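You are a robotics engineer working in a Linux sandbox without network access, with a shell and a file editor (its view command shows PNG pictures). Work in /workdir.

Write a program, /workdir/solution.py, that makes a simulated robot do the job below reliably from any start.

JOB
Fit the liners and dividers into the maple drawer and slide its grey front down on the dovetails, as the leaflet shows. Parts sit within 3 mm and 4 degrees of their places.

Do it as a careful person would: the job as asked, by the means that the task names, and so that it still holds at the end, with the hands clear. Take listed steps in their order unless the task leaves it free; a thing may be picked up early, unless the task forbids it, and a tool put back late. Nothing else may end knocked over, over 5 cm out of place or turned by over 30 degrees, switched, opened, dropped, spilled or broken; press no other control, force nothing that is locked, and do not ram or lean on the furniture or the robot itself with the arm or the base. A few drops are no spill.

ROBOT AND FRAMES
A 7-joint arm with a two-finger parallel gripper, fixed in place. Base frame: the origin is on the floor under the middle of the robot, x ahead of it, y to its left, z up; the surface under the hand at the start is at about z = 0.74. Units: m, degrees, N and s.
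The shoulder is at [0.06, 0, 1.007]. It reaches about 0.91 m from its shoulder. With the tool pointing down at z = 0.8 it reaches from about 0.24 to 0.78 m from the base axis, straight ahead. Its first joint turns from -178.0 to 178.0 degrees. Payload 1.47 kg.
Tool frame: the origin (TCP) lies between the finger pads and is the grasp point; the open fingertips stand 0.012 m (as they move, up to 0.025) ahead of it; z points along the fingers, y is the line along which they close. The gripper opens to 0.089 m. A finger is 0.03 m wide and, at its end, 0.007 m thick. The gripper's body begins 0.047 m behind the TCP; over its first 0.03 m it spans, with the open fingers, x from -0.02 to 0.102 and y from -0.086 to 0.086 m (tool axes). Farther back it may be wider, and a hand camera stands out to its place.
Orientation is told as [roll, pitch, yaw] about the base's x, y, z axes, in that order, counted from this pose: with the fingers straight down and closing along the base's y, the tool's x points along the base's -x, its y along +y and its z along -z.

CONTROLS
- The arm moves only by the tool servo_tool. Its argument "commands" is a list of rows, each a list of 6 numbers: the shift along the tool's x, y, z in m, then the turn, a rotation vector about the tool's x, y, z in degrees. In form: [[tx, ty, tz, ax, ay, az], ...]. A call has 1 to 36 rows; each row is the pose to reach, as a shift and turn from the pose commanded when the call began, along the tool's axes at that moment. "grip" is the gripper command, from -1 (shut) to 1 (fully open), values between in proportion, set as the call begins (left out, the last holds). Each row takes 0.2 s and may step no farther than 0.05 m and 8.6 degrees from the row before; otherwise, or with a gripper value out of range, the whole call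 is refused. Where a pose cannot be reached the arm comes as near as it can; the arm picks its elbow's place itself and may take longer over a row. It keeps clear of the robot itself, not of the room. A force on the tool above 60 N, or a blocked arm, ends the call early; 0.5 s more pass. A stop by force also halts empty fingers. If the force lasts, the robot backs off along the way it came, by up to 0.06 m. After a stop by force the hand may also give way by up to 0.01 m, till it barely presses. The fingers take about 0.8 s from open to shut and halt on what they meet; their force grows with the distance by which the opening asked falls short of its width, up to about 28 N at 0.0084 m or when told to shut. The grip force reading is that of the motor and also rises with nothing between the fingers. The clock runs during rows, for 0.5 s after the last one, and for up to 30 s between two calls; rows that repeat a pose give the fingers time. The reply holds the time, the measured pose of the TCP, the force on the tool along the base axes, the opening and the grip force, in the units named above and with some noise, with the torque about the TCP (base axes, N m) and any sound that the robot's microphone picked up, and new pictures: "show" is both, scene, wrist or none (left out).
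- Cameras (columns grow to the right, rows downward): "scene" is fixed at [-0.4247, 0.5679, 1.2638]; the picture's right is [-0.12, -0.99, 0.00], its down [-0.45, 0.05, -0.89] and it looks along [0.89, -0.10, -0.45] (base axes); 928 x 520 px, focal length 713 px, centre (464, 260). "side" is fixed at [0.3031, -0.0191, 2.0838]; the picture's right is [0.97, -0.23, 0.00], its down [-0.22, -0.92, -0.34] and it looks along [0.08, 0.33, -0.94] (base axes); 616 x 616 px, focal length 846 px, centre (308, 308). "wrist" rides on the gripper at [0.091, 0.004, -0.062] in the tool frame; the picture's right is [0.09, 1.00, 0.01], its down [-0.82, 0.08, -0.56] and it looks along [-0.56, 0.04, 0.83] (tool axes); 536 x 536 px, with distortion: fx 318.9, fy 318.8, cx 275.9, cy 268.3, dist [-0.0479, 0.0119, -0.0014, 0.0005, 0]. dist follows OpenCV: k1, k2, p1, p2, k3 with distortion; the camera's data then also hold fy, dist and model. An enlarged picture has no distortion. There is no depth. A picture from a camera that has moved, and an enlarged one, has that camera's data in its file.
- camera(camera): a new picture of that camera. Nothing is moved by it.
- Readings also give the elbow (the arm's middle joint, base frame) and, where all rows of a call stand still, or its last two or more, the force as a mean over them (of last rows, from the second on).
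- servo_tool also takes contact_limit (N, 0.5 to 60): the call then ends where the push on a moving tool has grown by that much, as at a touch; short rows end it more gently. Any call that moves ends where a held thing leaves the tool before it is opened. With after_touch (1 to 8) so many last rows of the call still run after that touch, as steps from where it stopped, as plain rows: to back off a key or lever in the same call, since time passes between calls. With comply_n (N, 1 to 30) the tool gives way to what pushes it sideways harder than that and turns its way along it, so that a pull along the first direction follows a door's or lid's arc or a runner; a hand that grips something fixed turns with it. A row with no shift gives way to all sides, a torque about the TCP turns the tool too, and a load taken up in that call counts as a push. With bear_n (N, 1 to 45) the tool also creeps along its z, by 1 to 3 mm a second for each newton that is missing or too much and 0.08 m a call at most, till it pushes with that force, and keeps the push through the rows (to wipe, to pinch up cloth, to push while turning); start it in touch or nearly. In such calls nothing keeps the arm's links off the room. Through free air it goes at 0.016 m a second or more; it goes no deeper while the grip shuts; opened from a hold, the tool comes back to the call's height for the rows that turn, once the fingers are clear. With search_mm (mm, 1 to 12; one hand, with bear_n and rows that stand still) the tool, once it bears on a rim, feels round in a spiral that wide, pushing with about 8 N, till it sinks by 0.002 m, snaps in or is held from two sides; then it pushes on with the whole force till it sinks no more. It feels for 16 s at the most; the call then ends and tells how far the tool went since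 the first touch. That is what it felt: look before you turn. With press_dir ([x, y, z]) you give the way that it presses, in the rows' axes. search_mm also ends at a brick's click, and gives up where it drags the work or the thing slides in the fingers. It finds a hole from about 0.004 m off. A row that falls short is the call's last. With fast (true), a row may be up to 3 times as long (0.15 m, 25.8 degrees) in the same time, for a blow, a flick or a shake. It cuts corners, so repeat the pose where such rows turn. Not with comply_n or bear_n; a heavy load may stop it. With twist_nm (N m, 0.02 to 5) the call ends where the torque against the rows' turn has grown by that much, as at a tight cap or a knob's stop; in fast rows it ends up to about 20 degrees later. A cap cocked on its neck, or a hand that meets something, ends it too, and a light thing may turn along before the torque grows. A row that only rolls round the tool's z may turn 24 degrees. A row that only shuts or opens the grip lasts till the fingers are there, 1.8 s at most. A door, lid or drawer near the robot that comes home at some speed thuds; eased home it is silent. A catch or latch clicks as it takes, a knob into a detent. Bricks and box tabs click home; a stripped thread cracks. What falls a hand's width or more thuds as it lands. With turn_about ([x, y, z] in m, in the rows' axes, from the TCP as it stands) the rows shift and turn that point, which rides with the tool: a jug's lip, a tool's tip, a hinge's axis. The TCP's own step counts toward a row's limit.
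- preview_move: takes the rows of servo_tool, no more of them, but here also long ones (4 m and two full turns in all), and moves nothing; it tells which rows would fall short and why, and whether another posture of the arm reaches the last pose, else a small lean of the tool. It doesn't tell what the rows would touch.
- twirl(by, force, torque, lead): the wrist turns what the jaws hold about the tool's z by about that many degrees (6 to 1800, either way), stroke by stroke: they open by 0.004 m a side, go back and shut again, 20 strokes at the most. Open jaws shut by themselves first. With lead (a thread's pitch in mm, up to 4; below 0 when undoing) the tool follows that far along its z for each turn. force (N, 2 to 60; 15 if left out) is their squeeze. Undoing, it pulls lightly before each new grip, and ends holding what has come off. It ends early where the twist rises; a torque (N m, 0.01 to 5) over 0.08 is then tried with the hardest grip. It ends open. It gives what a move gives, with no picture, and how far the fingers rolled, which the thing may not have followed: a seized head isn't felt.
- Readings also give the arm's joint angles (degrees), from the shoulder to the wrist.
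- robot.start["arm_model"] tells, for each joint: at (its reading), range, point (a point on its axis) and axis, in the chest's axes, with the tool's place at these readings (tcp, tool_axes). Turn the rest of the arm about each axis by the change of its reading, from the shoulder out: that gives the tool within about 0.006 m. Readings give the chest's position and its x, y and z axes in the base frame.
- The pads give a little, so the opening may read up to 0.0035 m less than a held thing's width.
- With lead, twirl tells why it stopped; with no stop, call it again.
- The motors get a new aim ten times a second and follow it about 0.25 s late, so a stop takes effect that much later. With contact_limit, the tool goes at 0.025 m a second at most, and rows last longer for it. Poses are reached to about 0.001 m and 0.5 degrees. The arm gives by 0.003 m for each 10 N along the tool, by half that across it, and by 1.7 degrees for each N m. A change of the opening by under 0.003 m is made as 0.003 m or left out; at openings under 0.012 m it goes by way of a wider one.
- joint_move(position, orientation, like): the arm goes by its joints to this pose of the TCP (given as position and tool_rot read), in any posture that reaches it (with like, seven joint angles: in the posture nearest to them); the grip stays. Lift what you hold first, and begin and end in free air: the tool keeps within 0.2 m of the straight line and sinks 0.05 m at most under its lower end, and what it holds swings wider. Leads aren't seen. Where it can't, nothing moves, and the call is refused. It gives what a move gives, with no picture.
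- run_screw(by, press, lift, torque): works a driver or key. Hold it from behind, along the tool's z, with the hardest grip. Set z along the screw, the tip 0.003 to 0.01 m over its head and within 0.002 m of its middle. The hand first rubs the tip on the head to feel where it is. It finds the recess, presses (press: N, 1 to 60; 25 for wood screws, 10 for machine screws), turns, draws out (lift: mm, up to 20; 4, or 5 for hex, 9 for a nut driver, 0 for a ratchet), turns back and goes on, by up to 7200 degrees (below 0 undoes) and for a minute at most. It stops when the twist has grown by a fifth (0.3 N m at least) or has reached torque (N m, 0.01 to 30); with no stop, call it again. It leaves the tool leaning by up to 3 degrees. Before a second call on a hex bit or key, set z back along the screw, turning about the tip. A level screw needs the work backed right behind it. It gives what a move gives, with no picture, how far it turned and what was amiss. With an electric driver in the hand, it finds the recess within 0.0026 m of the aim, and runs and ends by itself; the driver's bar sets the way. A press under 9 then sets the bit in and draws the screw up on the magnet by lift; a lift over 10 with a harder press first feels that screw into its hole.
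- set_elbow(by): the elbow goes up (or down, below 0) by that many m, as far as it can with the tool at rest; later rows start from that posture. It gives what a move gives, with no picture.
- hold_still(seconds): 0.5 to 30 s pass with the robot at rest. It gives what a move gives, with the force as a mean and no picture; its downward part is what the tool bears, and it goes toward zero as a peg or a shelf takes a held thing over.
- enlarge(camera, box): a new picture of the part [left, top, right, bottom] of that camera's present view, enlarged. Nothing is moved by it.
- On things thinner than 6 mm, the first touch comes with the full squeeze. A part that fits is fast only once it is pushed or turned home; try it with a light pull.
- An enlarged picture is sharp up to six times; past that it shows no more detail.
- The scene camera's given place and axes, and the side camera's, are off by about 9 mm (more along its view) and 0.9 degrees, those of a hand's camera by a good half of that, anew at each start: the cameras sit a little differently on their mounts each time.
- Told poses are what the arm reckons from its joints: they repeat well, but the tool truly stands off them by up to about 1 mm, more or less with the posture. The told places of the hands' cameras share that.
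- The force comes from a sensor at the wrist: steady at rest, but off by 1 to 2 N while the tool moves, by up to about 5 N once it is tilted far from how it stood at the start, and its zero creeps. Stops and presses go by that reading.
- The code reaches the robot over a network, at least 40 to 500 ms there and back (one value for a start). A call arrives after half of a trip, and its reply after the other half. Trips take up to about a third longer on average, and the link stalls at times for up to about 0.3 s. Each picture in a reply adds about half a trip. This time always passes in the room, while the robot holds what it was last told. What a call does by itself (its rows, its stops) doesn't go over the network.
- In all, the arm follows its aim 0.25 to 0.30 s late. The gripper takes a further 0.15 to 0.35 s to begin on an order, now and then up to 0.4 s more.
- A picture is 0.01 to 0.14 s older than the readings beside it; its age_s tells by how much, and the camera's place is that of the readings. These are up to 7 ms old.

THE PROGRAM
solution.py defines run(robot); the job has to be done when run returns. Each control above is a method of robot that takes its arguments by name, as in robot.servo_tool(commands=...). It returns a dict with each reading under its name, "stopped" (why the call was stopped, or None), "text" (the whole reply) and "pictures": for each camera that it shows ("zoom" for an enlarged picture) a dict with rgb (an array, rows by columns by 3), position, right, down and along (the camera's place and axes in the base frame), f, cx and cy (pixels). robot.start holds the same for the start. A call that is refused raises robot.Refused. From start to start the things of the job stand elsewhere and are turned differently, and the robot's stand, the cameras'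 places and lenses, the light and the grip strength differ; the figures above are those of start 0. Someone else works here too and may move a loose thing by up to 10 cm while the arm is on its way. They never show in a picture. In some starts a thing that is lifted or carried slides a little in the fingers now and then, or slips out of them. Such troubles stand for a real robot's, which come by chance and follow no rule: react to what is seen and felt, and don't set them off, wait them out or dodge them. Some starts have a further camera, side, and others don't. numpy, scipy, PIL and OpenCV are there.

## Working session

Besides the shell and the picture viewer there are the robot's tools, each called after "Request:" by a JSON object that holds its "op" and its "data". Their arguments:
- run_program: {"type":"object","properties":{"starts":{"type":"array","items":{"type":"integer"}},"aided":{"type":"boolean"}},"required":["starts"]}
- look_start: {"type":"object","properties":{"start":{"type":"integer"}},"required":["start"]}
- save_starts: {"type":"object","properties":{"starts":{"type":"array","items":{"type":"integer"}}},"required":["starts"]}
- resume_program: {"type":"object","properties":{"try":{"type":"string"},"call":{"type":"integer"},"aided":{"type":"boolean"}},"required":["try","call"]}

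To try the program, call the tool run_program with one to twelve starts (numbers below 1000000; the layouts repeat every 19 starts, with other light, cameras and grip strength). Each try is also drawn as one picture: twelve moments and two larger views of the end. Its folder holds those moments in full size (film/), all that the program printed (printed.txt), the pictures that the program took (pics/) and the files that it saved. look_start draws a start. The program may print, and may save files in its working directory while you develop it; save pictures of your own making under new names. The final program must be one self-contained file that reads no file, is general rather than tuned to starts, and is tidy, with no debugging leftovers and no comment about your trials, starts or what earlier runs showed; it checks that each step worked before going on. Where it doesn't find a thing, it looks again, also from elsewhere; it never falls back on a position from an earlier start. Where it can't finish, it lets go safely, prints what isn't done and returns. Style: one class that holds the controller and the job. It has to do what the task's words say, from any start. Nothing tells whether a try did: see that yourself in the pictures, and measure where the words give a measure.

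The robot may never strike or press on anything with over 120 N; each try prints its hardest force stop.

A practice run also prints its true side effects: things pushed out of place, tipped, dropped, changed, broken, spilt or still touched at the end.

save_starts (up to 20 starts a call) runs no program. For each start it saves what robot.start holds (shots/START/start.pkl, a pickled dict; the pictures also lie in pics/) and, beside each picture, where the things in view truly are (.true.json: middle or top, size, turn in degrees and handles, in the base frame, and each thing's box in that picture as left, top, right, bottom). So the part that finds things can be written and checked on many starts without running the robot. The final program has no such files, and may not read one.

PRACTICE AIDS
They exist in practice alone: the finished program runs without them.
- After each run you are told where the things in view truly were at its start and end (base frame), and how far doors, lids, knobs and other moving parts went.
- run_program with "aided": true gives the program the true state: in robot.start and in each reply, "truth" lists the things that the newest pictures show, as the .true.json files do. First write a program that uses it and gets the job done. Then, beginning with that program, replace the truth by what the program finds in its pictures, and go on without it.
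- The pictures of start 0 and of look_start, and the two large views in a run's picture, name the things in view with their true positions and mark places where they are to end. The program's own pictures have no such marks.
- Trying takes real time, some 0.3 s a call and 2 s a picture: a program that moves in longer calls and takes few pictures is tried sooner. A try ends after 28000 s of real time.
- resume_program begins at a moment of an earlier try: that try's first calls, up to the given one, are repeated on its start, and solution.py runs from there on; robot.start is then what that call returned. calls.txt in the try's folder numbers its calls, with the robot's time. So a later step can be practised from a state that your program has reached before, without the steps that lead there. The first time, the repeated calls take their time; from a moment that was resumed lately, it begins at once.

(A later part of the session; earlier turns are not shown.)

```bash
cd /workdir/dev && cat p0_head.py p1_motion.py
```

```text
"""Fits the liners and dividers into the drawer shell and slides its front on.

Lengths are in mm and angles in degrees.  A pose is a 4 x 4 matrix.  A part's frame lies in the
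middle of its top edge, x along it and z up.  The shell's frame lies in the middle of its rim,
with y toward its back.  All of the kit shares one scale, which is measured.
"""
from contextlib import suppress
from functools import cache
from itertools import combinations, islice, product
from types import SimpleNamespace

import cv2
import numpy as np
from scipy.ndimage import gaussian_filter1d
from scipy.optimize import least_squares, linear_sum_assignment
from scipy.spatial.transform import Rotation
from scipy.special import expit

# The kit at scale 1.
SHELL_X, SHELL_Y, SHELL_HEIGHT, WALL = 129.85, 119.25, 61.5, 11.2
RACK, POST = 6.0, 17.0
INNER_X, INNER_Y = SHELL_X - WALL, SHELL_Y - WALL
THICK, HEIGHT, SUNK = 9.5, 48.0, 3.5
GROOVE, GROOVE_DEPTH, ROW, LANE = 10.5, 3.0, 50.1, 56.85
SIZES = {
    "side liner": (214.6, THICK, HEIGHT),
    "end liner": (216.2, THICK, HEIGHT),
    "long divider": (200.6, THICK, HEIGHT),
    "cross divider": (221.6, THICK, HEIGHT),
    "short divider": (52.0, THICK, HEIGHT),
    "front": (293.0, 18.0, 101.3),
}
HANDLE = (25.0, -30.5, -50.6)
LEAFLET = (134.0, 420.0, 265.0)
BOARDS = 2 * ["side liner"] + 2 * ["end liner"] + 3 * ["long divider"] + ["cross divider"]
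# Where a divider's notches may be, either way round, and whether in its top (1) or bottom (-1).
NOTCHES = {"long divider": ((-ROW, ROW), 1), "cross divider": ((-LANE, 0, LANE), -1)}

# The shell and the racks as blocks that are mirrored in x and y: from and to x, from and to y, top.
SHELL_BLOCKS = ((0, SHELL_X, 0, SHELL_Y, -HEIGHT - SUNK), (INNER_X, SHELL_X, 0, SHELL_Y, 0),
                (0, SHELL_X, INNER_Y, SHELL_Y, 0), (SHELL_X, SHELL_X + 4, 0, 100, -22))
RACK_BLOCKS = {
    "board": ((0, 96, 0, 19.5, 0), (69.5, 84.5, 6, 19.5, POST)),
    "short divider": ((0, 160, 0, 30, 0), (0, 160, 6, 16, 16)),
    "front": ((0, 96, 0, 30, 0), (69.5, 84.5, 10, 23, POST)),
}
MAP_SIZE, MAP_CELL, DIRECTIONS, CONTRAST = 800, 1.5, 18, 0.14

# The leaflet's steps: the kind of part, and its x, y and heading in the shell.
STEPS = (
    ("side liner", THICK / 2 - INNER_X, 0, -90), ("side liner", INNER_X - THICK / 2, 0, 90),
    ("end liner", 0, THICK / 2 - INNER_Y, 0), ("end liner", 0, INNER_Y - THICK / 2, 180),
    ("long divider", -LANE, 0, 90), ("long divider", 0, 0, 90), ("long divider", LANE, 0, 90),
    ("cross divider", 0, ROW, 0),
    ("short divider", -1.5 * LANE, 0, 0), ("short divider", -0.5 * LANE, -ROW, 0),
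    ("short divider", 0.5 * LANE, 0, 0), ("short divider", 1.5 * LANE, -ROW, 0),
    ("front", 0, -SHELL_Y - 9.6, 0),
)

# The hand.
TOOL_DOWN = np.diag([-1.0, 1.0, -1.0, 1.0])
FINGERTIP, FULL_OPENING = 25.0, 88.7
# Half width, thickness, top and bottom of the boxes that enclose a finger.
FINGER_BOXES = ((16, 7, -17, 25), (9, 14, -17, 17), (15, 19, -50, -15), (9, 55, -50, -28))
# Low and high corners of the boxes that enclose the body with the camera, and the wrist.
BODY_BOXES = (((-22, -64, -95), (115, 64, -47)), ((-58, -50, -290), (58, 50, -77)))
# Carrying heights above the rim, and how far the fingers draw back from a hold.
LOW, HIGH, BACK = 140.0, 290.0, 38.0
# Views round the shell: the camera's bearing, its place (outward, across, up) and its lean.
CIRCLE = ((0, 90, 0, 440, 5), (125, 90, 0, 290, 0), (85, 10, 0, 290, 30), (45, 95, 20, 270, 0),
          (0, 60, 0, 210, 12), (-45, 95, -20, 270, 0), (-85, 10, 0, 290, 30), (-125, 90, 0, 290, 0))
# The camera's places round a stray part.
AROUND = ((60, 70, 240), (-60, 70, 240), (-60, -70, 240), (60, -70, 240))


def shift(x=0.0, y=0.0, z=0.0):
    pose = np.eye(4)
    pose[:3, 3] = x, y, z
    return pose


def turn(x=0.0, y=0.0, z=0.0):
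    pose = np.eye(4)
    pose[:3, :3] = cv2.Rodrigues(np.radians([x, y, z], dtype=float))[0]
    return pose


def twist(six):
    """The pose of a shift and a rotation vector."""
    return shift(*six[:3]) @ turn(*six[3:6])


def untwist(pose):
    return np.r_[pose[:3, 3], Rotation.from_matrix(pose[:3, :3]).as_rotvec(degrees=True)]


def inv(pose):
    return np.linalg.inv(pose)


def apply(pose, points):
    return np.asarray(points, float) @ pose[:3, :3].T + pose[:3, 3]


def unit(vectors):
    return vectors / np.linalg.norm(vectors, axis=-1, keepdims=True)


def heading(vector):
    return np.degrees(np.arctan2(vector[1], vector[0]))


def wrap(angle):
    return (angle + 180.0) % 360.0 - 180.0


def level(pose):
    """The same place and heading, without any lean."""
    return shift(*pose[:3, 3]) @ turn(z=heading(pose[:3, 0]))


def tilt(tool):
    """How far a tool pose leans from pointing straight down."""
    return np.degrees(np.arccos(np.clip(-tool[2, 2], -1, 1)))


def plumb(tool):
    """A tool pose turned the shortest way to point straight down."""
    axis = np.cross(tool[2, :3], [0, 0, 1])
    return tool @ turn(*(axis * tilt(tool) / max(np.linalg.norm(axis), 1e-9)))


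def grip(opening):
    """The gripper command for an opening."""
    return float(2 * opening / FULL_OPENING - 1)


def sides(corners, z=0.0):
    """The edges of a polygon, as pairs of points.  Wood lies to the left of an edge."""
    points = np.c_[np.array(corners, float), np.full(len(corners), z)]
    return np.stack([points, np.roll(points, -1, axis=0)], axis=1)


def rectangle(x, y):
    return [(-x, -y), (x, -y), (x, y), (-x, y)]


def lattice(x, y):
    """Points spread over a rectangle."""
    return np.array([(u * x, v * y, 0.0) for u in np.linspace(-1, 1, 7) for v in np.linspace(-1, 1, 7)])


def rim_edges():
    return np.concatenate([sides(rectangle(SHELL_X, SHELL_Y)),
                           sides(rectangle(INNER_X, INNER_Y)[::-1])])


def outline(kind):
    """The edges of a part's top.  A liner's grooves face +y; a long divider's notch is at +x."""
    x, y = SIZES[kind][0] / 2, SIZES[kind][1] / 2

    def grooves(places, face):
        floor = face - np.sign(face) * GROOVE_DEPTH
        return [(at + side * GROOVE / 2, depth) for at in places
                for side, depth in ((-1, face), (-1, floor), (1, floor), (1, face))]

    if kind == "long divider":
        near, far = ROW - GROOVE / 2, ROW + GROOVE / 2
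        body = ([(-x, -y)] + grooves((-ROW, 0), -y) + [(near, -y), (near, y)]
                + grooves((-ROW, 0), y)[::-1] + [(-x, y)])
        return np.concatenate([sides(body), sides([(far, -y), (x, -y), (x, y), (far, y)])])
    places = {"side liner": (-ROW, 0, ROW), "end liner": (-LANE, 0, LANE)}.get(kind, ())
    return sides([(-x, -y), (x, -y), (x, y)] + grooves(places, y)[::-1] + [(-x, y)])


def prism(edges, height):
    """All edges of a body that has this outline on top."""
    foot = edges - (0, 0, height)
    return np.concatenate([edges, foot, np.stack([edges[:, 0], foot[:, 0]], axis=1)])


def inner_lines(edges):
    """Lines on the plain wood beside the long edges."""
    along = edges[:, 1] - edges[:, 0]
    length = np.linalg.norm(along, axis=1, keepdims=True)
    inward, trim = np.cross([0, 0, THICK / 2], along / length), 3 * along / length
    return np.stack([edges[:, 0] + inward + trim, edges[:, 1] + inward - trim], axis=1)[length[:, 0] > 20]


def chop(edges, longest, margin):
    """Edges cut into short pieces that stay clear of the corners."""
    pieces = []
    for a, b in edges:
        length = np.linalg.norm(b - a)
        trim = min(margin / length, 0.25)
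        stops = np.linspace(trim, 1 - trim, int(np.ceil(length / longest)) + 1)
        points = a + stops[:, None] * (b - a)
        pieces.append(np.stack([points[:-1], points[1:]], axis=1))
    return np.concatenate(pieces)


@cache
def wire_frame(kind):
    """Pieces of a part's edges, about its middle."""
    x, y, z = np.array(SIZES[kind]) / 2
    edges = [((-x, v * y, w * z), (x, v * y, w * z)) for v, w in product((1, -1), repeat=2)]
    ends = np.concatenate([sides(rectangle(y, z), end)[..., [2, 0, 1]] for end in (x, -x)])
    return np.concatenate([chop(np.array(edges), x / 5 + 8, 0), chop(ends, 16, 0)])


@cache
def hand(opening):
    """Points that fill the hand, in the tool's frame.  The fingers draw back as they open."""
    back = 55 - np.sqrt(55 ** 2 - (opening / 2 - 8.5) ** 2)
    boxes = [(low, high, 8 + (high[2] - low[2]) / 10) for low, high in BODY_BOXES]
    boxes += [((-x, side * opening / 2, top - back), (x, side * (opening / 2 + y), tip - back), 8)
              for x, y, top, tip in FINGER_BOXES for side in (1, -1)]
    return np.array([point for low, high, gap in boxes for point in
                     product(*(np.linspace(a, b, int(abs(b - a) / gap + 1.99)) for a, b in zip(low, high)))])


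def best_apart(scores, places, gap, count):
    """The indices of the best scores whose places lie a gap apart."""
    order, chosen = np.argsort(-scores), []
    while len(order) and len(chosen) < count:
        chosen.append(order[0])
        order = order[np.linalg.norm(places[order] - places[order[0]], axis=1) > gap]
    return chosen


def pixels(shot, points):
    """Where points in the camera's frame lie in its picture."""
    depth = np.maximum(points[..., 2], 1e-3)
    x, y = np.clip(points[..., 0] / depth, -2, 2), np.clip(points[..., 1] / depth, -2, 2)
    k1, k2, p1, p2, k3 = shot.dist
    r2 = np.minimum(x * x + y * y, 3.0)
    gain = 1 + r2 * (k1 + r2 * (k2 + r2 * k3))
    u = x * gain + 2 * p1 * x * y + p2 * (r2 + 2 * x * x)
    v = y * gain + p1 * (r2 + 2 * y * y) + 2 * p2 * x * y
    return np.stack([u, v], axis=-1) * shot.focal + shot.centre


def ray_hits(origin, rays, low, high, longest=np.inf):
    """Which rays pass through a box that lies along the axes."""
    rays = np.where(np.abs(rays) < 1e-9, 1e-9, rays)
    a, b = (np.asarray(low) - origin) / rays, (np.asarray(high) - origin) / rays
    enter, leave = np.minimum(a, b).max(axis=-1), np.maximum(a, b).min(axis=-1)
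    return (enter < leave) & (leave > 0) & (enter < longest)


class DrawerFitter:
    """The controller and the job."""

    def __init__(self, robot):
        self.robot = robot
        self.arm = {key: np.array(value) for key, value in robot.start["arm_model"].items()}
        self.chest = np.eye(4)
        self.chest[:3, :3] = np.transpose(robot.start["chest axes"])
        self.chest[:3, 3] = 1000 * np.array(robot.start["chest position"])
        self.read(robot.start)
        self.aim = self.tool
        self.lens = self.describe(robot.start["pictures"]["wrist"])
        self.mounts = [inv(self.tool) @ self.lens.told]
        self.mount = self.mounts[0]
        self.correction = np.eye(4)
        self.calibrated = False
        self.scale = 1.0
        self.shell = self.bench = self.leaflet = None
        self.held = self.width = self.last_seen = None
        self.parts = []

    # Moving

    def read(self, reply):
        self.reply = reply
        self.tool = shift(*(1000 * np.array(reply["position"])))
        self.tool[:3, :3] = Rotation.from_euler("xyz", reply["tool_rot"], degrees=True).as_matrix()
        self.tool = self.tool @ TOOL_DOWN
        self.joints = np.array(reply["joint angles"])
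        self.opening = 1000 * reply["opening"]
        self.wrench = np.r_[reply.get("mean force", reply["contact_force"]), reply["ft_torque"]]

    def forward(self, joints):
        """The tool's pose at these joint angles, and how it changes with each of them."""
        pose, points, axes = self.chest, [], []
        for point, axis, angle in zip(1000 * self.arm["point"], self.arm["axis"],
                                      joints - self.arm["at"]):
            points.append(apply(pose, point))
            axes.append(pose[:3, :3] @ axis)
            pose = pose @ shift(*point) @ turn(*(axis * angle)) @ shift(*-point)
        tool = shift(*(1000 * self.arm["tcp"]))
        tool[:3, :3] = self.arm["tool_axes"].T
        pose = pose @ tool
        return pose, np.c_[np.radians(np.cross(axes, pose[:3, 3] - points)), axes].T

    def posture(self, pose):
        """Elbow-up joint angles for a pose, and how awkward they are (over 100: unusable)."""
        bearing = heading(apply(pose, [0, 0, -250]) - apply(self.chest, 1000 * self.arm["point"][0]))
        roll = wrap(bearing - heading(pose[:3, 1]) - 90)
        low, high = self.arm["range"][:, 0] + 3, self.arm["range"][:, 1] - 3
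        joints, free = np.array([bearing, 10, 0, 100, 0, 70, roll]), [0, 1, 3, 4, 5, 6]
        for _ in range(25):
            reached, jacobian = self.forward(joints)
            miss = np.r_[pose[:3, 3] - reached[:3, 3], untwist(pose @ inv(reached))[3:]]
            if np.abs(miss).max() < 0.05:
                break
            step = np.linalg.lstsq(jacobian[:, free], miss, rcond=1e-3)[0]
            joints[free] += step * min(1.0, 25 / np.abs(step).max())
        joints[6] = wrap(joints[6])
        beyond = np.abs(joints - np.clip(joints, low, high)).max()
        folded, stretched = max(0, joints[3] - 140), max(0, 45 - joints[3])
        awkward = (folded / 2.5) ** 2 + (stretched / 3) ** 2 + (abs(joints[6]) / 90) ** 4
        awkward += (max(0, 15 - joints[5]) / 2) ** 2 + (abs(joints[4]) / 80) ** 4
        return joints, awkward + 200 * (beyond > 0) + 200 * (np.abs(miss).max() > 0.5)

    def rows(self, poses, rest=1, **options):
        """Servos through poses, and notes the commanded pose."""
        commands = [untwist(inv(self.aim) @ pose) * [0.001, 0.001, 0.001, 1, 1, 1] for pose in poses]
        commands = [row.tolist() for row in commands + commands[-1:] * rest]
        self.read(self.robot.servo_tool(commands=commands, **options))
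        arrived = not self.reply["stopped"] and "out of reach" not in self.reply["text"]
        if arrived:
            self.aim = poses[-1]
        elif "row's line" in (self.reply["stopped"] or ""):
            line = [a @ twist(untwist(inv(a) @ b) * k / 20)
                    for a, b in zip([self.aim] + poses, poses) for k in range(21)]
            self.aim = min(line, key=lambda pose: np.linalg.norm((pose - self.tool)[:3, 3]))
        else:
            self.aim = self.tool
        self.check_hold()
        return arrived

    def check_hold(self):
        if self.held is not None and self.opening < self.width / 2:
            self.held, self.last_seen = None, self.tool
            raise RuntimeError("it slipped out of the fingers")

    def move(self, *poses, step=30.0, **options):
        """Goes in straight lines through poses, by at most step in a row."""
        path = [self.aim]
        for pose in poses:
            begin = path[-1]
            six = untwist(inv(begin) @ pose)
            count = int(max(np.linalg.norm(six[:3]) / step, np.linalg.norm(six[3:]) / 7) + 0.999)
            path += [begin @ twist(six * k / count) for k in range(1, count + 1)]
        return all(self.rows(path[k:k + 30], **options) for k in range(1, len(path), 30))

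    def swing(self, pose):
        """Goes through free air by the joints, into the elbow-up posture."""
        angles = Rotation.from_matrix((pose @ TOOL_DOWN)[:3, :3]).as_euler("xyz", degrees=True)
        try:
            self.read(self.robot.joint_move(position=(pose[:3, 3] / 1000).tolist(),
                                            orientation=angles.tolist(),
                                            like=self.posture(pose)[0].tolist()))
        except self.robot.Refused:
            return False
        self.aim = self.tool if self.reply["stopped"] else pose
        self.check_hold()
        return not self.reply["stopped"]

        self.rows([self.aim], grip=grip(opening))

    def easiest(self, poses):
        """Of several tool poses, the one that the arm takes most easily from where it is."""
        def effort(pose):
            joints, awkward = self.posture(pose)
            return awkward + np.abs(joints - self.joints).max() / 60
        return min(poses, key=effort)

    def viewpoint(self, place, bearing, lean=0.0):
        """The tool pose with the camera at a place, standing out toward a bearing."""
        pose = turn(z=bearing + 180) @ TOOL_DOWN @ turn(y=lean)
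        return shift(*(place - apply(pose, self.mount[:3, 3]))) @ pose

    def by_leaflet(self, points, spare):
        """Which points lie in or close to the leaflet, which stands like a tent."""
        x, y, z = np.moveaxis(apply(inv(self.leaflet), points), -1, 0)
        depth, width, height = LEAFLET
        return (x > z * depth / height - spare) & (np.abs(y) < width / 2 + 3 * spare) & (z < height + spare)

    def near_leaflet(self, pose):
        """Whether the hand would come close to the leaflet."""
        return self.leaflet is not None and self.by_leaflet(apply(pose, hand(20)), 15).any()
```

```bash
cd /workdir/dev && sed -i 's/^        self.scale = 1.0$/        self.scale, self.headroom = 1.0, 0.0/' p1_motion.py && cat p2_vision.py p3_survey.py
```

```text
    # Seeing

    @staticmethod
    def describe(picture):
        told = shift(*(1000 * np.array(picture["position"])))
        axes = np.array([picture["right"], picture["down"], picture["along"]]).T
        told[:3, :3] = Rotation.from_matrix(axes).as_matrix()
        return SimpleNamespace(
            told=told, focal=np.array([picture["f"], picture.get("fy", picture["f"])]),
            centre=np.array([picture["cx"], picture["cy"]]) - 0.5,
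            dist=np.array(picture.get("dist", np.zeros(5)), float),
            size=np.array(picture["rgb"].shape[1::-1]), image=picture["rgb"].astype(np.float32))

    def hidden_by_hand(self, rays):
        """Which rays of the hand camera end on the fingers."""
        camera = self.mount @ self.correction
        rays = rays @ camera[:3, :3].T
        spare = 1.5 if self.calibrated else 8.0
        hidden = np.zeros(rays.shape[:-1], bool)
        for x, y, top, tip in FINGER_BOXES:
            for side in (1, -1):
                near, far = side * (self.opening / 2 - spare), side * (self.opening / 2 + y + spare)
                hidden |= ray_hits(camera[:3, 3], rays, (-x - spare, near, top),
                                   (x + spare, far, tip + spare))
        return hidden

    def go_to_see(self, place, points):
        """Takes the camera to a place, turned so that it sees as many of the points as it can."""
        def cost(pose):
            joints, awkward = self.posture(pose)
            rays = apply(inv(pose @ self.mount @ self.correction), points)
            seen = pixels(self.lens, rays)
            lost = ((seen < 12) | (seen > self.lens.size - 12)).any(axis=1) | self.hidden_by_hand(rays)
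            return awkward + 60 * lost.mean() + np.abs(joints - self.joints).max() / 60
        poses = [self.viewpoint(place, heading(place) + side, lean)
                 for side in range(-160, 161, 20) for lean in (0, 12, 24)]
        poses = [pose for pose in poses if not self.near_leaflet(shift(z=-40) @ pose)]
        return any(self.swing(pose) for pose in sorted(poses, key=cost)[:3])

    def develop(self, picture):
        """A picture of the hand camera, with the fingers blanked out."""
        shot = self.describe(picture)
        shot.tool = shot.told @ inv(self.mount)
        grid = np.stack(np.meshgrid(*(np.arange(1.5, n, 4) for n in shot.size)), axis=-1)
        flat = ((grid - shot.centre) / shot.focal).reshape(-1, 1, 2)
        flat = cv2.undistortPoints(flat, np.eye(3), shot.dist).reshape(grid.shape)
        hidden = self.hidden_by_hand(np.dstack([flat, np.ones(grid.shape[:2])]))
        hidden = cv2.resize(hidden.astype(np.float32), tuple(int(n) for n in shot.size)) > 0
        if not self.calibrated:
            hidden &= cv2.erode(shot.image.max(axis=2), np.ones((7, 7))) < 60
        shot.image[hidden] = np.nan
        return shot

    def snap(self):
        """Lets the arm come to rest and takes a picture with the hand camera."""
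        self.rows([self.aim], show="wrist")
        picture = self.reply["pictures"]["wrist"]
        self.mounts.append(inv(self.tool) @ self.describe(picture).told)
        spread = [untwist(inv(self.mounts[0]) @ mount) for mount in self.mounts[:16]]
        self.mount = self.mounts[0] @ twist(np.mean(spread, axis=0))
        return self.develop(picture)

    def zoom(self, points):
        """An enlarged picture of the part of the hand camera's view that holds these points."""
        seen = pixels(self.lens, apply(inv(self.tool @ self.mount @ self.correction), points))
        low, high = (np.clip(bound, 0, self.lens.size) for bound in (seen.min(0), seen.max(0)))
        span = int(np.clip((high - low).max(), self.lens.size.min() / 6, self.lens.size.min()))
        corner = np.clip((low + high - span) / 2, 0, self.lens.size - span).astype(int)
        reply = self.robot.enlarge(camera="wrist", box=np.r_[corner, corner + span].tolist())
        return self.develop(reply["pictures"]["zoom"])

    def views(self, frame, spots, half):
        """Plain and enlarged pictures of a rectangle in a frame, from spots in that frame."""
        shots = []
        self.rise(LOW + self.headroom)
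        for spot in np.add(spots, (0, 0, self.headroom)):
            if self.go_to_see(apply(frame, spot), apply(frame, lattice(half[0] + 15, half[1] + 5))):
                shots += [self.snap(), self.zoom(apply(frame, lattice(*half)))]
        if not shots:
            raise RuntimeError("the camera could not be taken there")
        return shots

    def colours(self, shot, points):
        """The colours at points in the base frame, not a number where they can't be seen."""
        seen = pixels(shot, apply(inv(shot.told @ self.correction), points)).astype(np.float32)
        flat = seen.reshape(-1, seen.shape[-2], 2)
        found = cv2.remap(shot.image, flat, None, cv2.INTER_CUBIC, borderValue=(np.nan,) * 3)
        return np.maximum(found, 0).reshape(seen.shape[:-1] + (3,))

    def plan_view(self, shot, frame, half, cell):
        """A picture laid onto the xy plane of a frame: rows along y, columns along x."""
        x, y = np.meshgrid(*(cell * np.arange(-n, n + 1) for n in half))
        return self.colours(shot, apply(frame, np.dstack([x, y, 0 * x])))

    def edge_maps(self, shots, frame, half, cell):
        """How clearly (0 to 1) the shots show an edge across x and across y in a plane."""
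        total, count = 0.0, 0.0
        for shot in shots:
            view = cv2.GaussianBlur(np.log(self.plan_view(shot, frame, half, cell) + 20), (3, 3), 0.7)
            slope = np.array([np.linalg.norm(cv2.Sobel(view, -1, dx, 1 - dx), axis=2) / 8
                              for dx in (1, 0)])
            slope = np.maximum(slope - 0.5 * slope[::-1], 0)
            total = total + np.nan_to_num(slope / (slope + 0.05))
            count = count + np.isfinite(slope)
        return ((total + 0.05) / (count + 0.25)).astype(np.float32)

    @staticmethod
    def outline_scores(maps, edges, reach, cell):
        """The mean clearness of edges that lie along x or y, for each shift within reach."""
        middle = np.array(maps.shape[:0:-1]) // 2
        total, weight = 0.0, 0.0
        for a, b in edges[:, :, :2] / cell:
            along = int(abs(b[1] - a[1]) > abs(b[0] - a[0]))
            length = int(abs(b - a)[along]) // 2 * 2 + 1
            x, y = middle + np.round((a + b) / 2).astype(int)
            pad = np.array([length // 2, 0])[::1 - 2 * along]
            (left, top), (right, low) = (x, y) - reach - pad, (x, y) + reach + pad + 1
            mean = cv2.blur(maps[1 - along, top:low, left:right], tuple(int(n) for n in 2 * pad + 1))
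            mean = mean[pad[1]:mean.shape[0] - pad[1], pad[0]:mean.shape[1] - pad[0]]
            total, weight = total + np.sqrt(length) * mean, weight + np.sqrt(length)
        return total / weight

    def search(self, shots, edges, frame, reach, turns, cell, scales=None, count=1):
        """Matches of an outline in the plane of a frame, best first: score, pose and scale."""
        scales = [self.scale] if scales is None else scales
        reach = np.ceil(np.broadcast_to(reach, 2) / cell).astype(int)
        half = reach + (np.abs(edges[..., :2]).max(axis=(0, 1)) * max(scales) / cell).astype(int) + 4
        matches = []
        for angle in turns:
            maps = self.edge_maps(shots, frame @ turn(z=angle), half, cell)
            for scale in scales:
                scores = self.outline_scores(maps, edges * scale, reach, cell)
                if cell < 2:
                    scores -= 0.7 * self.outline_scores(maps, inner_lines(edges) * scale, reach, cell)
                for _ in range(count):
                    _, score, _, spot = cv2.minMaxLoc(scores)
                    matches.append((score, frame @ turn(z=angle) @ shift(*((spot - reach) * cell)), scale))
                    extent = half - reach
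                    cv2.rectangle(scores, (spot - extent).tolist(), (spot + extent).tolist(), -1.0, -1)
        return sorted(matches, key=lambda match: -match[0])

    def trace(self, shot, pieces, reach):
        """Finds pieces of edge near where they are expected: which ones, and a ray to each."""
        camera = shot.told @ self.correction
        middle, along = pieces.mean(axis=1), pieces[:, 1] - pieces[:, 0]
        sight = middle - camera[:3, 3]
        across = np.cross(along, sight)
        pixel = np.maximum(sight @ camera[:3, 2], 10.0) / shot.focal[0]
        across *= (pixel / np.linalg.norm(across, axis=1))[:, None]
        limit = np.clip(reach / pixel, 1.5, 40.0)
        steps = np.arange(-np.ceil(limit.max()) - 3, np.ceil(limit.max()) + 3.1, 0.5)
        points = (middle[:, None, None] + np.linspace(-0.5, 0.5, 9)[:, None, None] * along[:, None, None]
                  + steps[:, None] * across[:, None, None])
        profile = self.colours(shot, points).mean(axis=1)
        slope = np.linalg.norm(gaussian_filter1d(profile, 1.4, axis=1, order=1, truncate=3), axis=2)
        within = np.abs(steps) <= limit[:, None]
        whole = ~(np.isnan(slope) & within).any(axis=1)
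        slope = np.nan_to_num(slope)
        peaks = within & (slope > np.roll(slope, 1, 1)) & (slope >= np.roll(slope, -1, 1))
        merit = peaks * np.sqrt(slope) * (1 - 0.6 * (steps / limit[:, None]) ** 2)
        at, row = merit.argmax(axis=1).clip(1, len(steps) - 2), np.arange(len(pieces))
        before, peak, after = (slope[row, at + k] for k in (-1, 0, 1))
        offset = steps[at] + 0.25 * (before - after) / np.minimum(before - 2 * peak + after, -1e-6)
        found = whole & (merit.max(axis=1) > 0) & (peak > 1.5)
        rays = apply(inv(camera), middle + offset[:, None] * across)
        return found, rays / np.linalg.norm(rays, axis=1)[:, None], whole

    @staticmethod
    def misses(shot, camera, pieces, rays):
        """By how many pixels rays pass their pieces of edge."""
        ends = apply(inv(camera), pieces)
        normal = np.cross(ends[:, 0], ends[:, 1])
        return shot.focal[0] * (normal * rays).sum(axis=1) / np.linalg.norm(normal, axis=1)

    def refine(self, shots, edges, pose, slack, reaches=(2.0, 1.2), screens=()):
        """Fits a pose to the edges seen.  Gives it with the share of visible edges that agree.

        slack says how far the pose may be off along and about its own axes.  screens are
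        parts, as kind and pose, that may stand in the way.
        """
        pieces = chop(edges, 14, 0.8) * self.scale
        slack = np.array(slack, float)

        def misses(x):
            placed = apply(pose @ twist(x * slack), pieces)
            return np.concatenate([0.3 * x] + [
                self.misses(shot, shot.told @ self.correction, placed[found], rays[found])
                for shot, (found, rays) in zip(shots, traces)])

        x, visible = np.zeros(6), 0
        for reach in reaches:
            placed, traces, visible = apply(pose @ twist(x * slack), pieces), [], 0
            for shot in shots:
                found, rays, whole = self.trace(shot, placed, reach)
                whole &= ~self.screened(shot, placed, screens).any(axis=1)
                traces.append((found & whole, rays))
                visible += whole.sum()
            fit = least_squares(misses, x, loss="cauchy", f_scale=0.4 * reach)
            x = fit.x
        return pose @ twist(x * slack), (np.abs(fit.fun[6:]) < 1.2).sum() / max(visible, 6)

    def half(self, kind):
        """Half the length, thickness and height of a part."""
        return self.scale * np.array(SIZES[kind]) / 2

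    def screened(self, shot, points, screens, spare=1.5):
        """Which points lie behind one of these parts in a shot."""
        hidden = np.zeros(points.shape[:-1], bool)
        for kind, pose in screens:
            eye = (inv(pose) @ shot.told @ self.correction)[:3, 3]
            low, high = self.half(kind) * [(-1, -1, -2), (1, 1, 0)]
            hidden |= ray_hits(eye, apply(inv(pose), points) - eye, low - spare, high + spare, 1.0)
        return hidden

    # Finding the kit

    def find_shell(self):
        """Looks down from high up, first where the scene camera points, then to either side.  Gives the shots."""
        scene = self.describe(self.robot.start["pictures"]["scene"]).told
        rim_height = 740.0 + SHELL_HEIGHT
        focus = scene[:3, 3] + scene[:3, 2] * (rim_height - scene[2, 3]) / scene[2, 2]
        for swing in (0, 35, -35, 70, -70, 15, -15, 105, -105):
            bearing = heading(focus) + swing
            if not self.swing(self.viewpoint(apply(turn(z=bearing), [640, 0, rim_height + 470]), bearing, 8)):
                continue
            shot = self.snap()
            frame = turn(z=bearing) @ shift(500, 0, rim_height)
            _, pose, _ = self.search([shot], rim_edges(), frame, (220, 320), np.arange(0, 180, 3), 3.0,
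                                     np.arange(0.91, 1.1, 0.02))[0]
            score, self.shell, self.scale = self.match_rim(shot, pose, (0, 90))
            print('shell', score, untwist(self.shell), self.scale)  # DBG
            if score > 0.3:
                shots = self.circle_shell()
                if len(shots) > 3 and self.calibrate(shots):
                    return [shot] + shots
        raise LookupError("the drawer shell was not found")

    def match_rim(self, shot, pose, quarters=(0,)):
        turns = np.add.outer(quarters, np.arange(-2.1, 2.2, 0.7)).ravel()
        return self.search([shot], rim_edges(), pose, 32, turns, 1.2, np.arange(0.87, 1.12, 0.008))[0]

    def circle_shell(self):
        """Pictures of the rim from all round."""
        centre, shots = self.shell[:3, 3], []
        for side, out, across, height, lean in CIRCLE:
            bearing = heading(centre) + side
            pose = self.viewpoint(centre + apply(turn(z=bearing), [out, across, height]), bearing, lean)
            if self.swing(pose):
                shots.append(self.snap())
        return shots

    def calibrate(self, shots):
        """Fits the camera's true seat, the shell's pose and the scale to the rim.  Tells whether they fit."""
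        corners = sides(rectangle(SHELL_X, SHELL_Y))[:, 0]
        matches = max(([self.match_rim(shot, self.shell, (quarter,)) for shot in shots] for quarter in (0, 90)),
                      key=lambda found: sum(match[0] for match in found))
        seen = [pixels(shot, apply(inv(shot.told @ self.correction) @ pose, corners * scale))
                for shot, (_, pose, scale) in zip(shots, matches)]

        def unpack(x):
            return twist(x[:6]), shift(*x[6:9]) @ turn(z=x[9]), x[10]

        def prior(x):
            return [x[:3] / 8, x[3:6] / 0.8]

        def corner_misses(x):
            correction, shell, scale = unpack(x)
            return np.concatenate(prior(x) + [
                (pixels(shot, apply(inv(shot.told @ correction) @ shell, corners * scale)) - at).ravel()
                for shot, at in zip(shots, seen)])

        def edge_misses(x):
            correction, shell, scale = unpack(x)
            return np.concatenate(prior(x) + [
                self.misses(shot, shot.told @ correction, apply(shell, pieces[found] * scale), rays[found])
                for shot, (found, rays, _) in zip(shots, traces)])

        x = np.r_[untwist(self.correction), self.shell[:3, 3], heading(matches[0][1][:3, 0]), 1.0]
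        fit = least_squares(corner_misses, x, loss="soft_l1", x_scale="jac")
        pieces = chop(rim_edges(), 20, 14)
        for reach in (3.0, 2.0, 1.5):
            self.correction, self.shell, self.scale = unpack(fit.x)
            traces = [self.trace(shot, apply(self.shell, pieces * self.scale), reach) for shot in shots]
            fit = least_squares(edge_misses, fit.x, loss="cauchy", f_scale=0.4, x_scale="jac")
        self.correction, self.shell, self.scale = unpack(fit.x)
        print('cal', np.round([m[0] for m in matches], 2), fit.x.round(3), len(fit.fun), np.median(np.abs(fit.fun)))  # DBG
        agree = self.refine(shots, rim_edges(), self.shell, (1, 1, 0, 0, 0, 0.5))[1]
        print('agree', agree)  # DBG
        self.calibrated = agree > 0.7
        if not self.calibrated:
            self.correction = np.eye(4)
        return self.calibrated

    def orient_shell(self, shots):
        """The shell's pose, turned so that the dovetails with their shaded inner flanks are at its front."""
        points = self.scale * np.array([[[(side * (SHELL_X - WALL / 2 - inward), -SHELL_Y - out, -1.5)
                                          for out in (2, 3, 4)] for inward in (0, 6.3)] for side in (1, -1)])

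        def shade(frame):
            light = np.log([self.colours(shot, apply(frame, points)).mean(axis=(2, 3)) + 20 for shot in shots])
            print('dovetails', np.nanmedian(light[..., 0] - light[..., 1]))  # DBG
            return np.nanmedian(np.append(light[..., 0] - light[..., 1], 0))
        return max((self.shell, self.shell @ turn(z=180)), key=shade)

    def bench_frame(self, shots):
        """A frame at the shell whose x runs the way of the racked boards, away from the robot."""
        frame = shift(*self.shell[:3, 3]) @ turn(z=heading(self.shell[:3, 3]))
        frame = frame @ shift(z=RACK + (HEIGHT - SHELL_HEIGHT) * self.scale)
        x, y = np.meshgrid(2.0 * np.arange(-100, 101), 2.0 * np.arange(-200, 201))
        beside = (np.hypot(x, y) > 190) & (np.abs(x) < 0.6 * np.abs(y))
        votes = np.zeros(180)
        for shot in shots:
            view = np.log(self.plan_view(shot, frame, (100, 200), 2.0).mean(axis=2) + 20)
            view = cv2.GaussianBlur(view, (5, 5), 1.0)
            slope = np.nan_to_num(cv2.Scharr(view, -1, 1, 0) + 1j * cv2.Scharr(view, -1, 0, 1)) ** 2
            slope = (cv2.blur(slope.real, (9, 9)) + 1j * cv2.blur(slope.imag, (9, 9)))[beside]
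            votes += np.histogram(wrap(2 * np.angle(slope, deg=True)) / 4, 180, (-45, 45),
                                  weights=np.sqrt(np.abs(slope)))[0]
        return frame @ turn(z=gaussian_filter1d(votes, 2, mode="wrap").argmax() / 2 - 44.75)

    def find_leaflet(self, shots):
        """The frame in the middle of the leaflet's foot, where yellow wood gives way to white paper."""
        matches = []
        for angle in range(-10, 11, 2):
            frame = self.bench @ shift(190, 0, -RACK - HEIGHT * self.scale) @ turn(z=angle)
            views = np.log([self.plan_view(shot, frame, (40, 200), 2.0) + 20 for shot in shots])
            pale = views[..., 2] - views[..., 0]
            step = np.nan_to_num(pale[..., 4:] - pale[..., :-4]).clip(-0.2, 0.2).sum(axis=0)
            step = cv2.blur(step, (1, int(LEAFLET[1] / 2)), borderType=cv2.BORDER_CONSTANT)
            _, score, _, (x, y) = cv2.minMaxLoc(step)
            matches.append((score, frame @ shift(2.0 * (x - 38), 2.0 * (y - 200))))
        return max(matches, key=lambda match: match[0])[1]

    def identify(self, shots, pose, kind):
        """How well a board at about this pose matches a kind, and its pose as that kind."""
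        turns = (0, 180) if kind != "cross divider" else (0,)
        return self.search(shots, outline(kind), pose, (30, 1), turns, 0.5)[0][:2]

    def matches_apart(self, areas, edges, turns, count, taken):
        """The best matches (score, pose, shots) off each other and off taken places (pose, half length, gap)."""
        half, found = edges.max(), []
        matches = [(score, pose, shots) for frame, shots in areas for score, pose, _ in
                   self.search(shots, edges, frame, (230 - half, 150), turns, 0.8, count=40)]
        for score, pose, shots in sorted(matches, key=lambda match: -match[0]):
            if all((np.abs((inv(other) @ pose)[:2, 3]) > (x + half - 5, y)).any() for other, x, y in taken):
                found.append((score, pose, shots))
                taken = taken + [(pose, half, 18)]
                if len(found) == count:
                    return found
        raise LookupError("not all of the parts were found")

    def find_front(self, areas):
        top = (SIZES["front"][2] - HEIGHT) * self.scale
        matches = [(*self.search(shots, outline("front"), frame @ shift(z=top - lower), (130, 150),
                                 np.arange(-3, 3.1, 0.5), 1.2)[0][:2], shots)
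                   for frame, shots in areas for lower in (0, RACK)]
        return "front", *max(matches, key=lambda match: match[0])[1:]

    def find_boards(self, areas, taken):
        """Finds the liners and the longer dividers, and tells them apart by their grooves."""
        bar, named, table = sides(rectangle(100, THICK / 2))[::2], [], []
        for _, pose, shots in self.matches_apart(areas, bar, np.arange(-2, 2.1, 0.5), len(BOARDS) + 4, taken):
            pose = self.refine(shots, bar, pose, (0, 2, 1, 0, 0, 1))[0]
            options = {kind: self.identify(shots, pose, kind) for kind in set(BOARDS)}
            best = max(options, key=lambda kind: options[kind][0])
            agree = self.refine(shots, outline(best), options[best][1], (2, 2, 2, 0, 0, 2))[1]
            named.append([(kind, options[kind][1], shots) for kind in BOARDS])
            table.append([options[kind][0] + agree for kind in BOARDS])
        print('table', np.max(table, 1).round(2))  # DBG
        return [named[row][column] for row, column in zip(*linear_sum_assignment(table, maximize=True))]

    def find_shorts(self, areas, taken):
        """Finds the short dividers, preferring matches that stand in one row."""
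        matches = self.matches_apart(areas, outline("short divider"), np.arange(-4, 4.1, 2), 8, taken)

        def merit(four):
            across = [(inv(self.bench) @ pose)[1, 3] for _, pose, _ in four]
            return sum(match[0] for match in four) - 0.2 * (np.abs(across - np.median(across)) > 10).sum()
        print('shorts', np.round([m[0] for m in matches], 2), np.round(sorted(merit(f) for f in combinations(matches, 4))[-2:], 2))  # DBG
        return [("short divider", *match[1:]) for match in max(combinations(matches, 4), key=merit)]

    def sort_out(self, areas):
        """Finds the parts in areas, each given as its frame and its shots.  The front comes last."""
        front = self.find_front(areas)
        boards = self.find_boards(areas, [(front[1], 100, 36)])
        shorts = self.find_shorts(areas, [(front[1], 100, 45)] + [(pose, 100, 18) for _, pose, _ in boards])
        parts = []
        for kind, pose, shots in boards + shorts + [front]:
            pose, agree = self.refine(shots, outline(kind), pose, (2, 2, 2, 0, 0, 2), (3.0, 2.0, 1.2))
            print('  part', kind, untwist(inv(self.bench) @ pose)[[0, 1, 2, 5]], round(agree, 2))  # DBG
            parts.append(SimpleNamespace(kind=kind, pose=pose, home=pose, astray=agree < 0.8,
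                                         step=None, planned=None, seat=None, in_place=False))
        return parts

    def survey(self):
        """Finds the shell and all parts.  If a part is in doubt, the racks are viewed from other places, too."""
        self.move(shift(z=max(0, 1120 - self.aim[2, 3])) @ self.aim, grip=-0.9)
        shots = self.find_shell()
        self.shell = self.orient_shell(shots[1:])
        self.bench = self.last_seen = self.bench_frame(shots[:2]) @ shift(25)
        self.leaflet = self.find_leaflet(shots)
        areas = [(self.bench @ shift(y=270 * side), []) for side in (1, -1)]
        for x, height in ((25, 230), (-50, 280)):
            for (frame, shots), side in zip(areas, (1, -1)):
                spots = np.array([(-x, -70, height), (x, -15, height), (-x, 40, height), (x, 95, height)])
                shots += self.views(frame, spots * (1, side, 1), (130, 100))
            self.parts = self.sort_out(areas)
            if not any(part.astray for part in self.parts):
                break
        front = self.parts[-1]
        front.pose = self.orient_front([shot for _, shots in areas for shot in shots], front.pose)

    def orient_front(self, shots, pose):
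        """The front's pose, turned so that its black handle is at -y."""
        def contrast(frame):
            bar = np.array([[(x + dx, *HANDLE[1:]) for x in np.linspace(-12, 12, 9)] for dx in (0, -45, 45)])
            points, ratios = apply(frame, bar * self.scale), []
            for shot in shots:
                light = np.log(self.colours(shot, points).mean(axis=(1, 2)) + 20)
                if np.isfinite(light).all() and not self.screened(shot, points, [("front", frame)]).any():
                    ratios.append(light[1:].min() - light[0])
            print('handle', np.round(ratios, 2))  # DBG
            return np.mean(ratios) if ratios else 0.2
        return max((pose, pose @ turn(z=180)), key=contrast)
```

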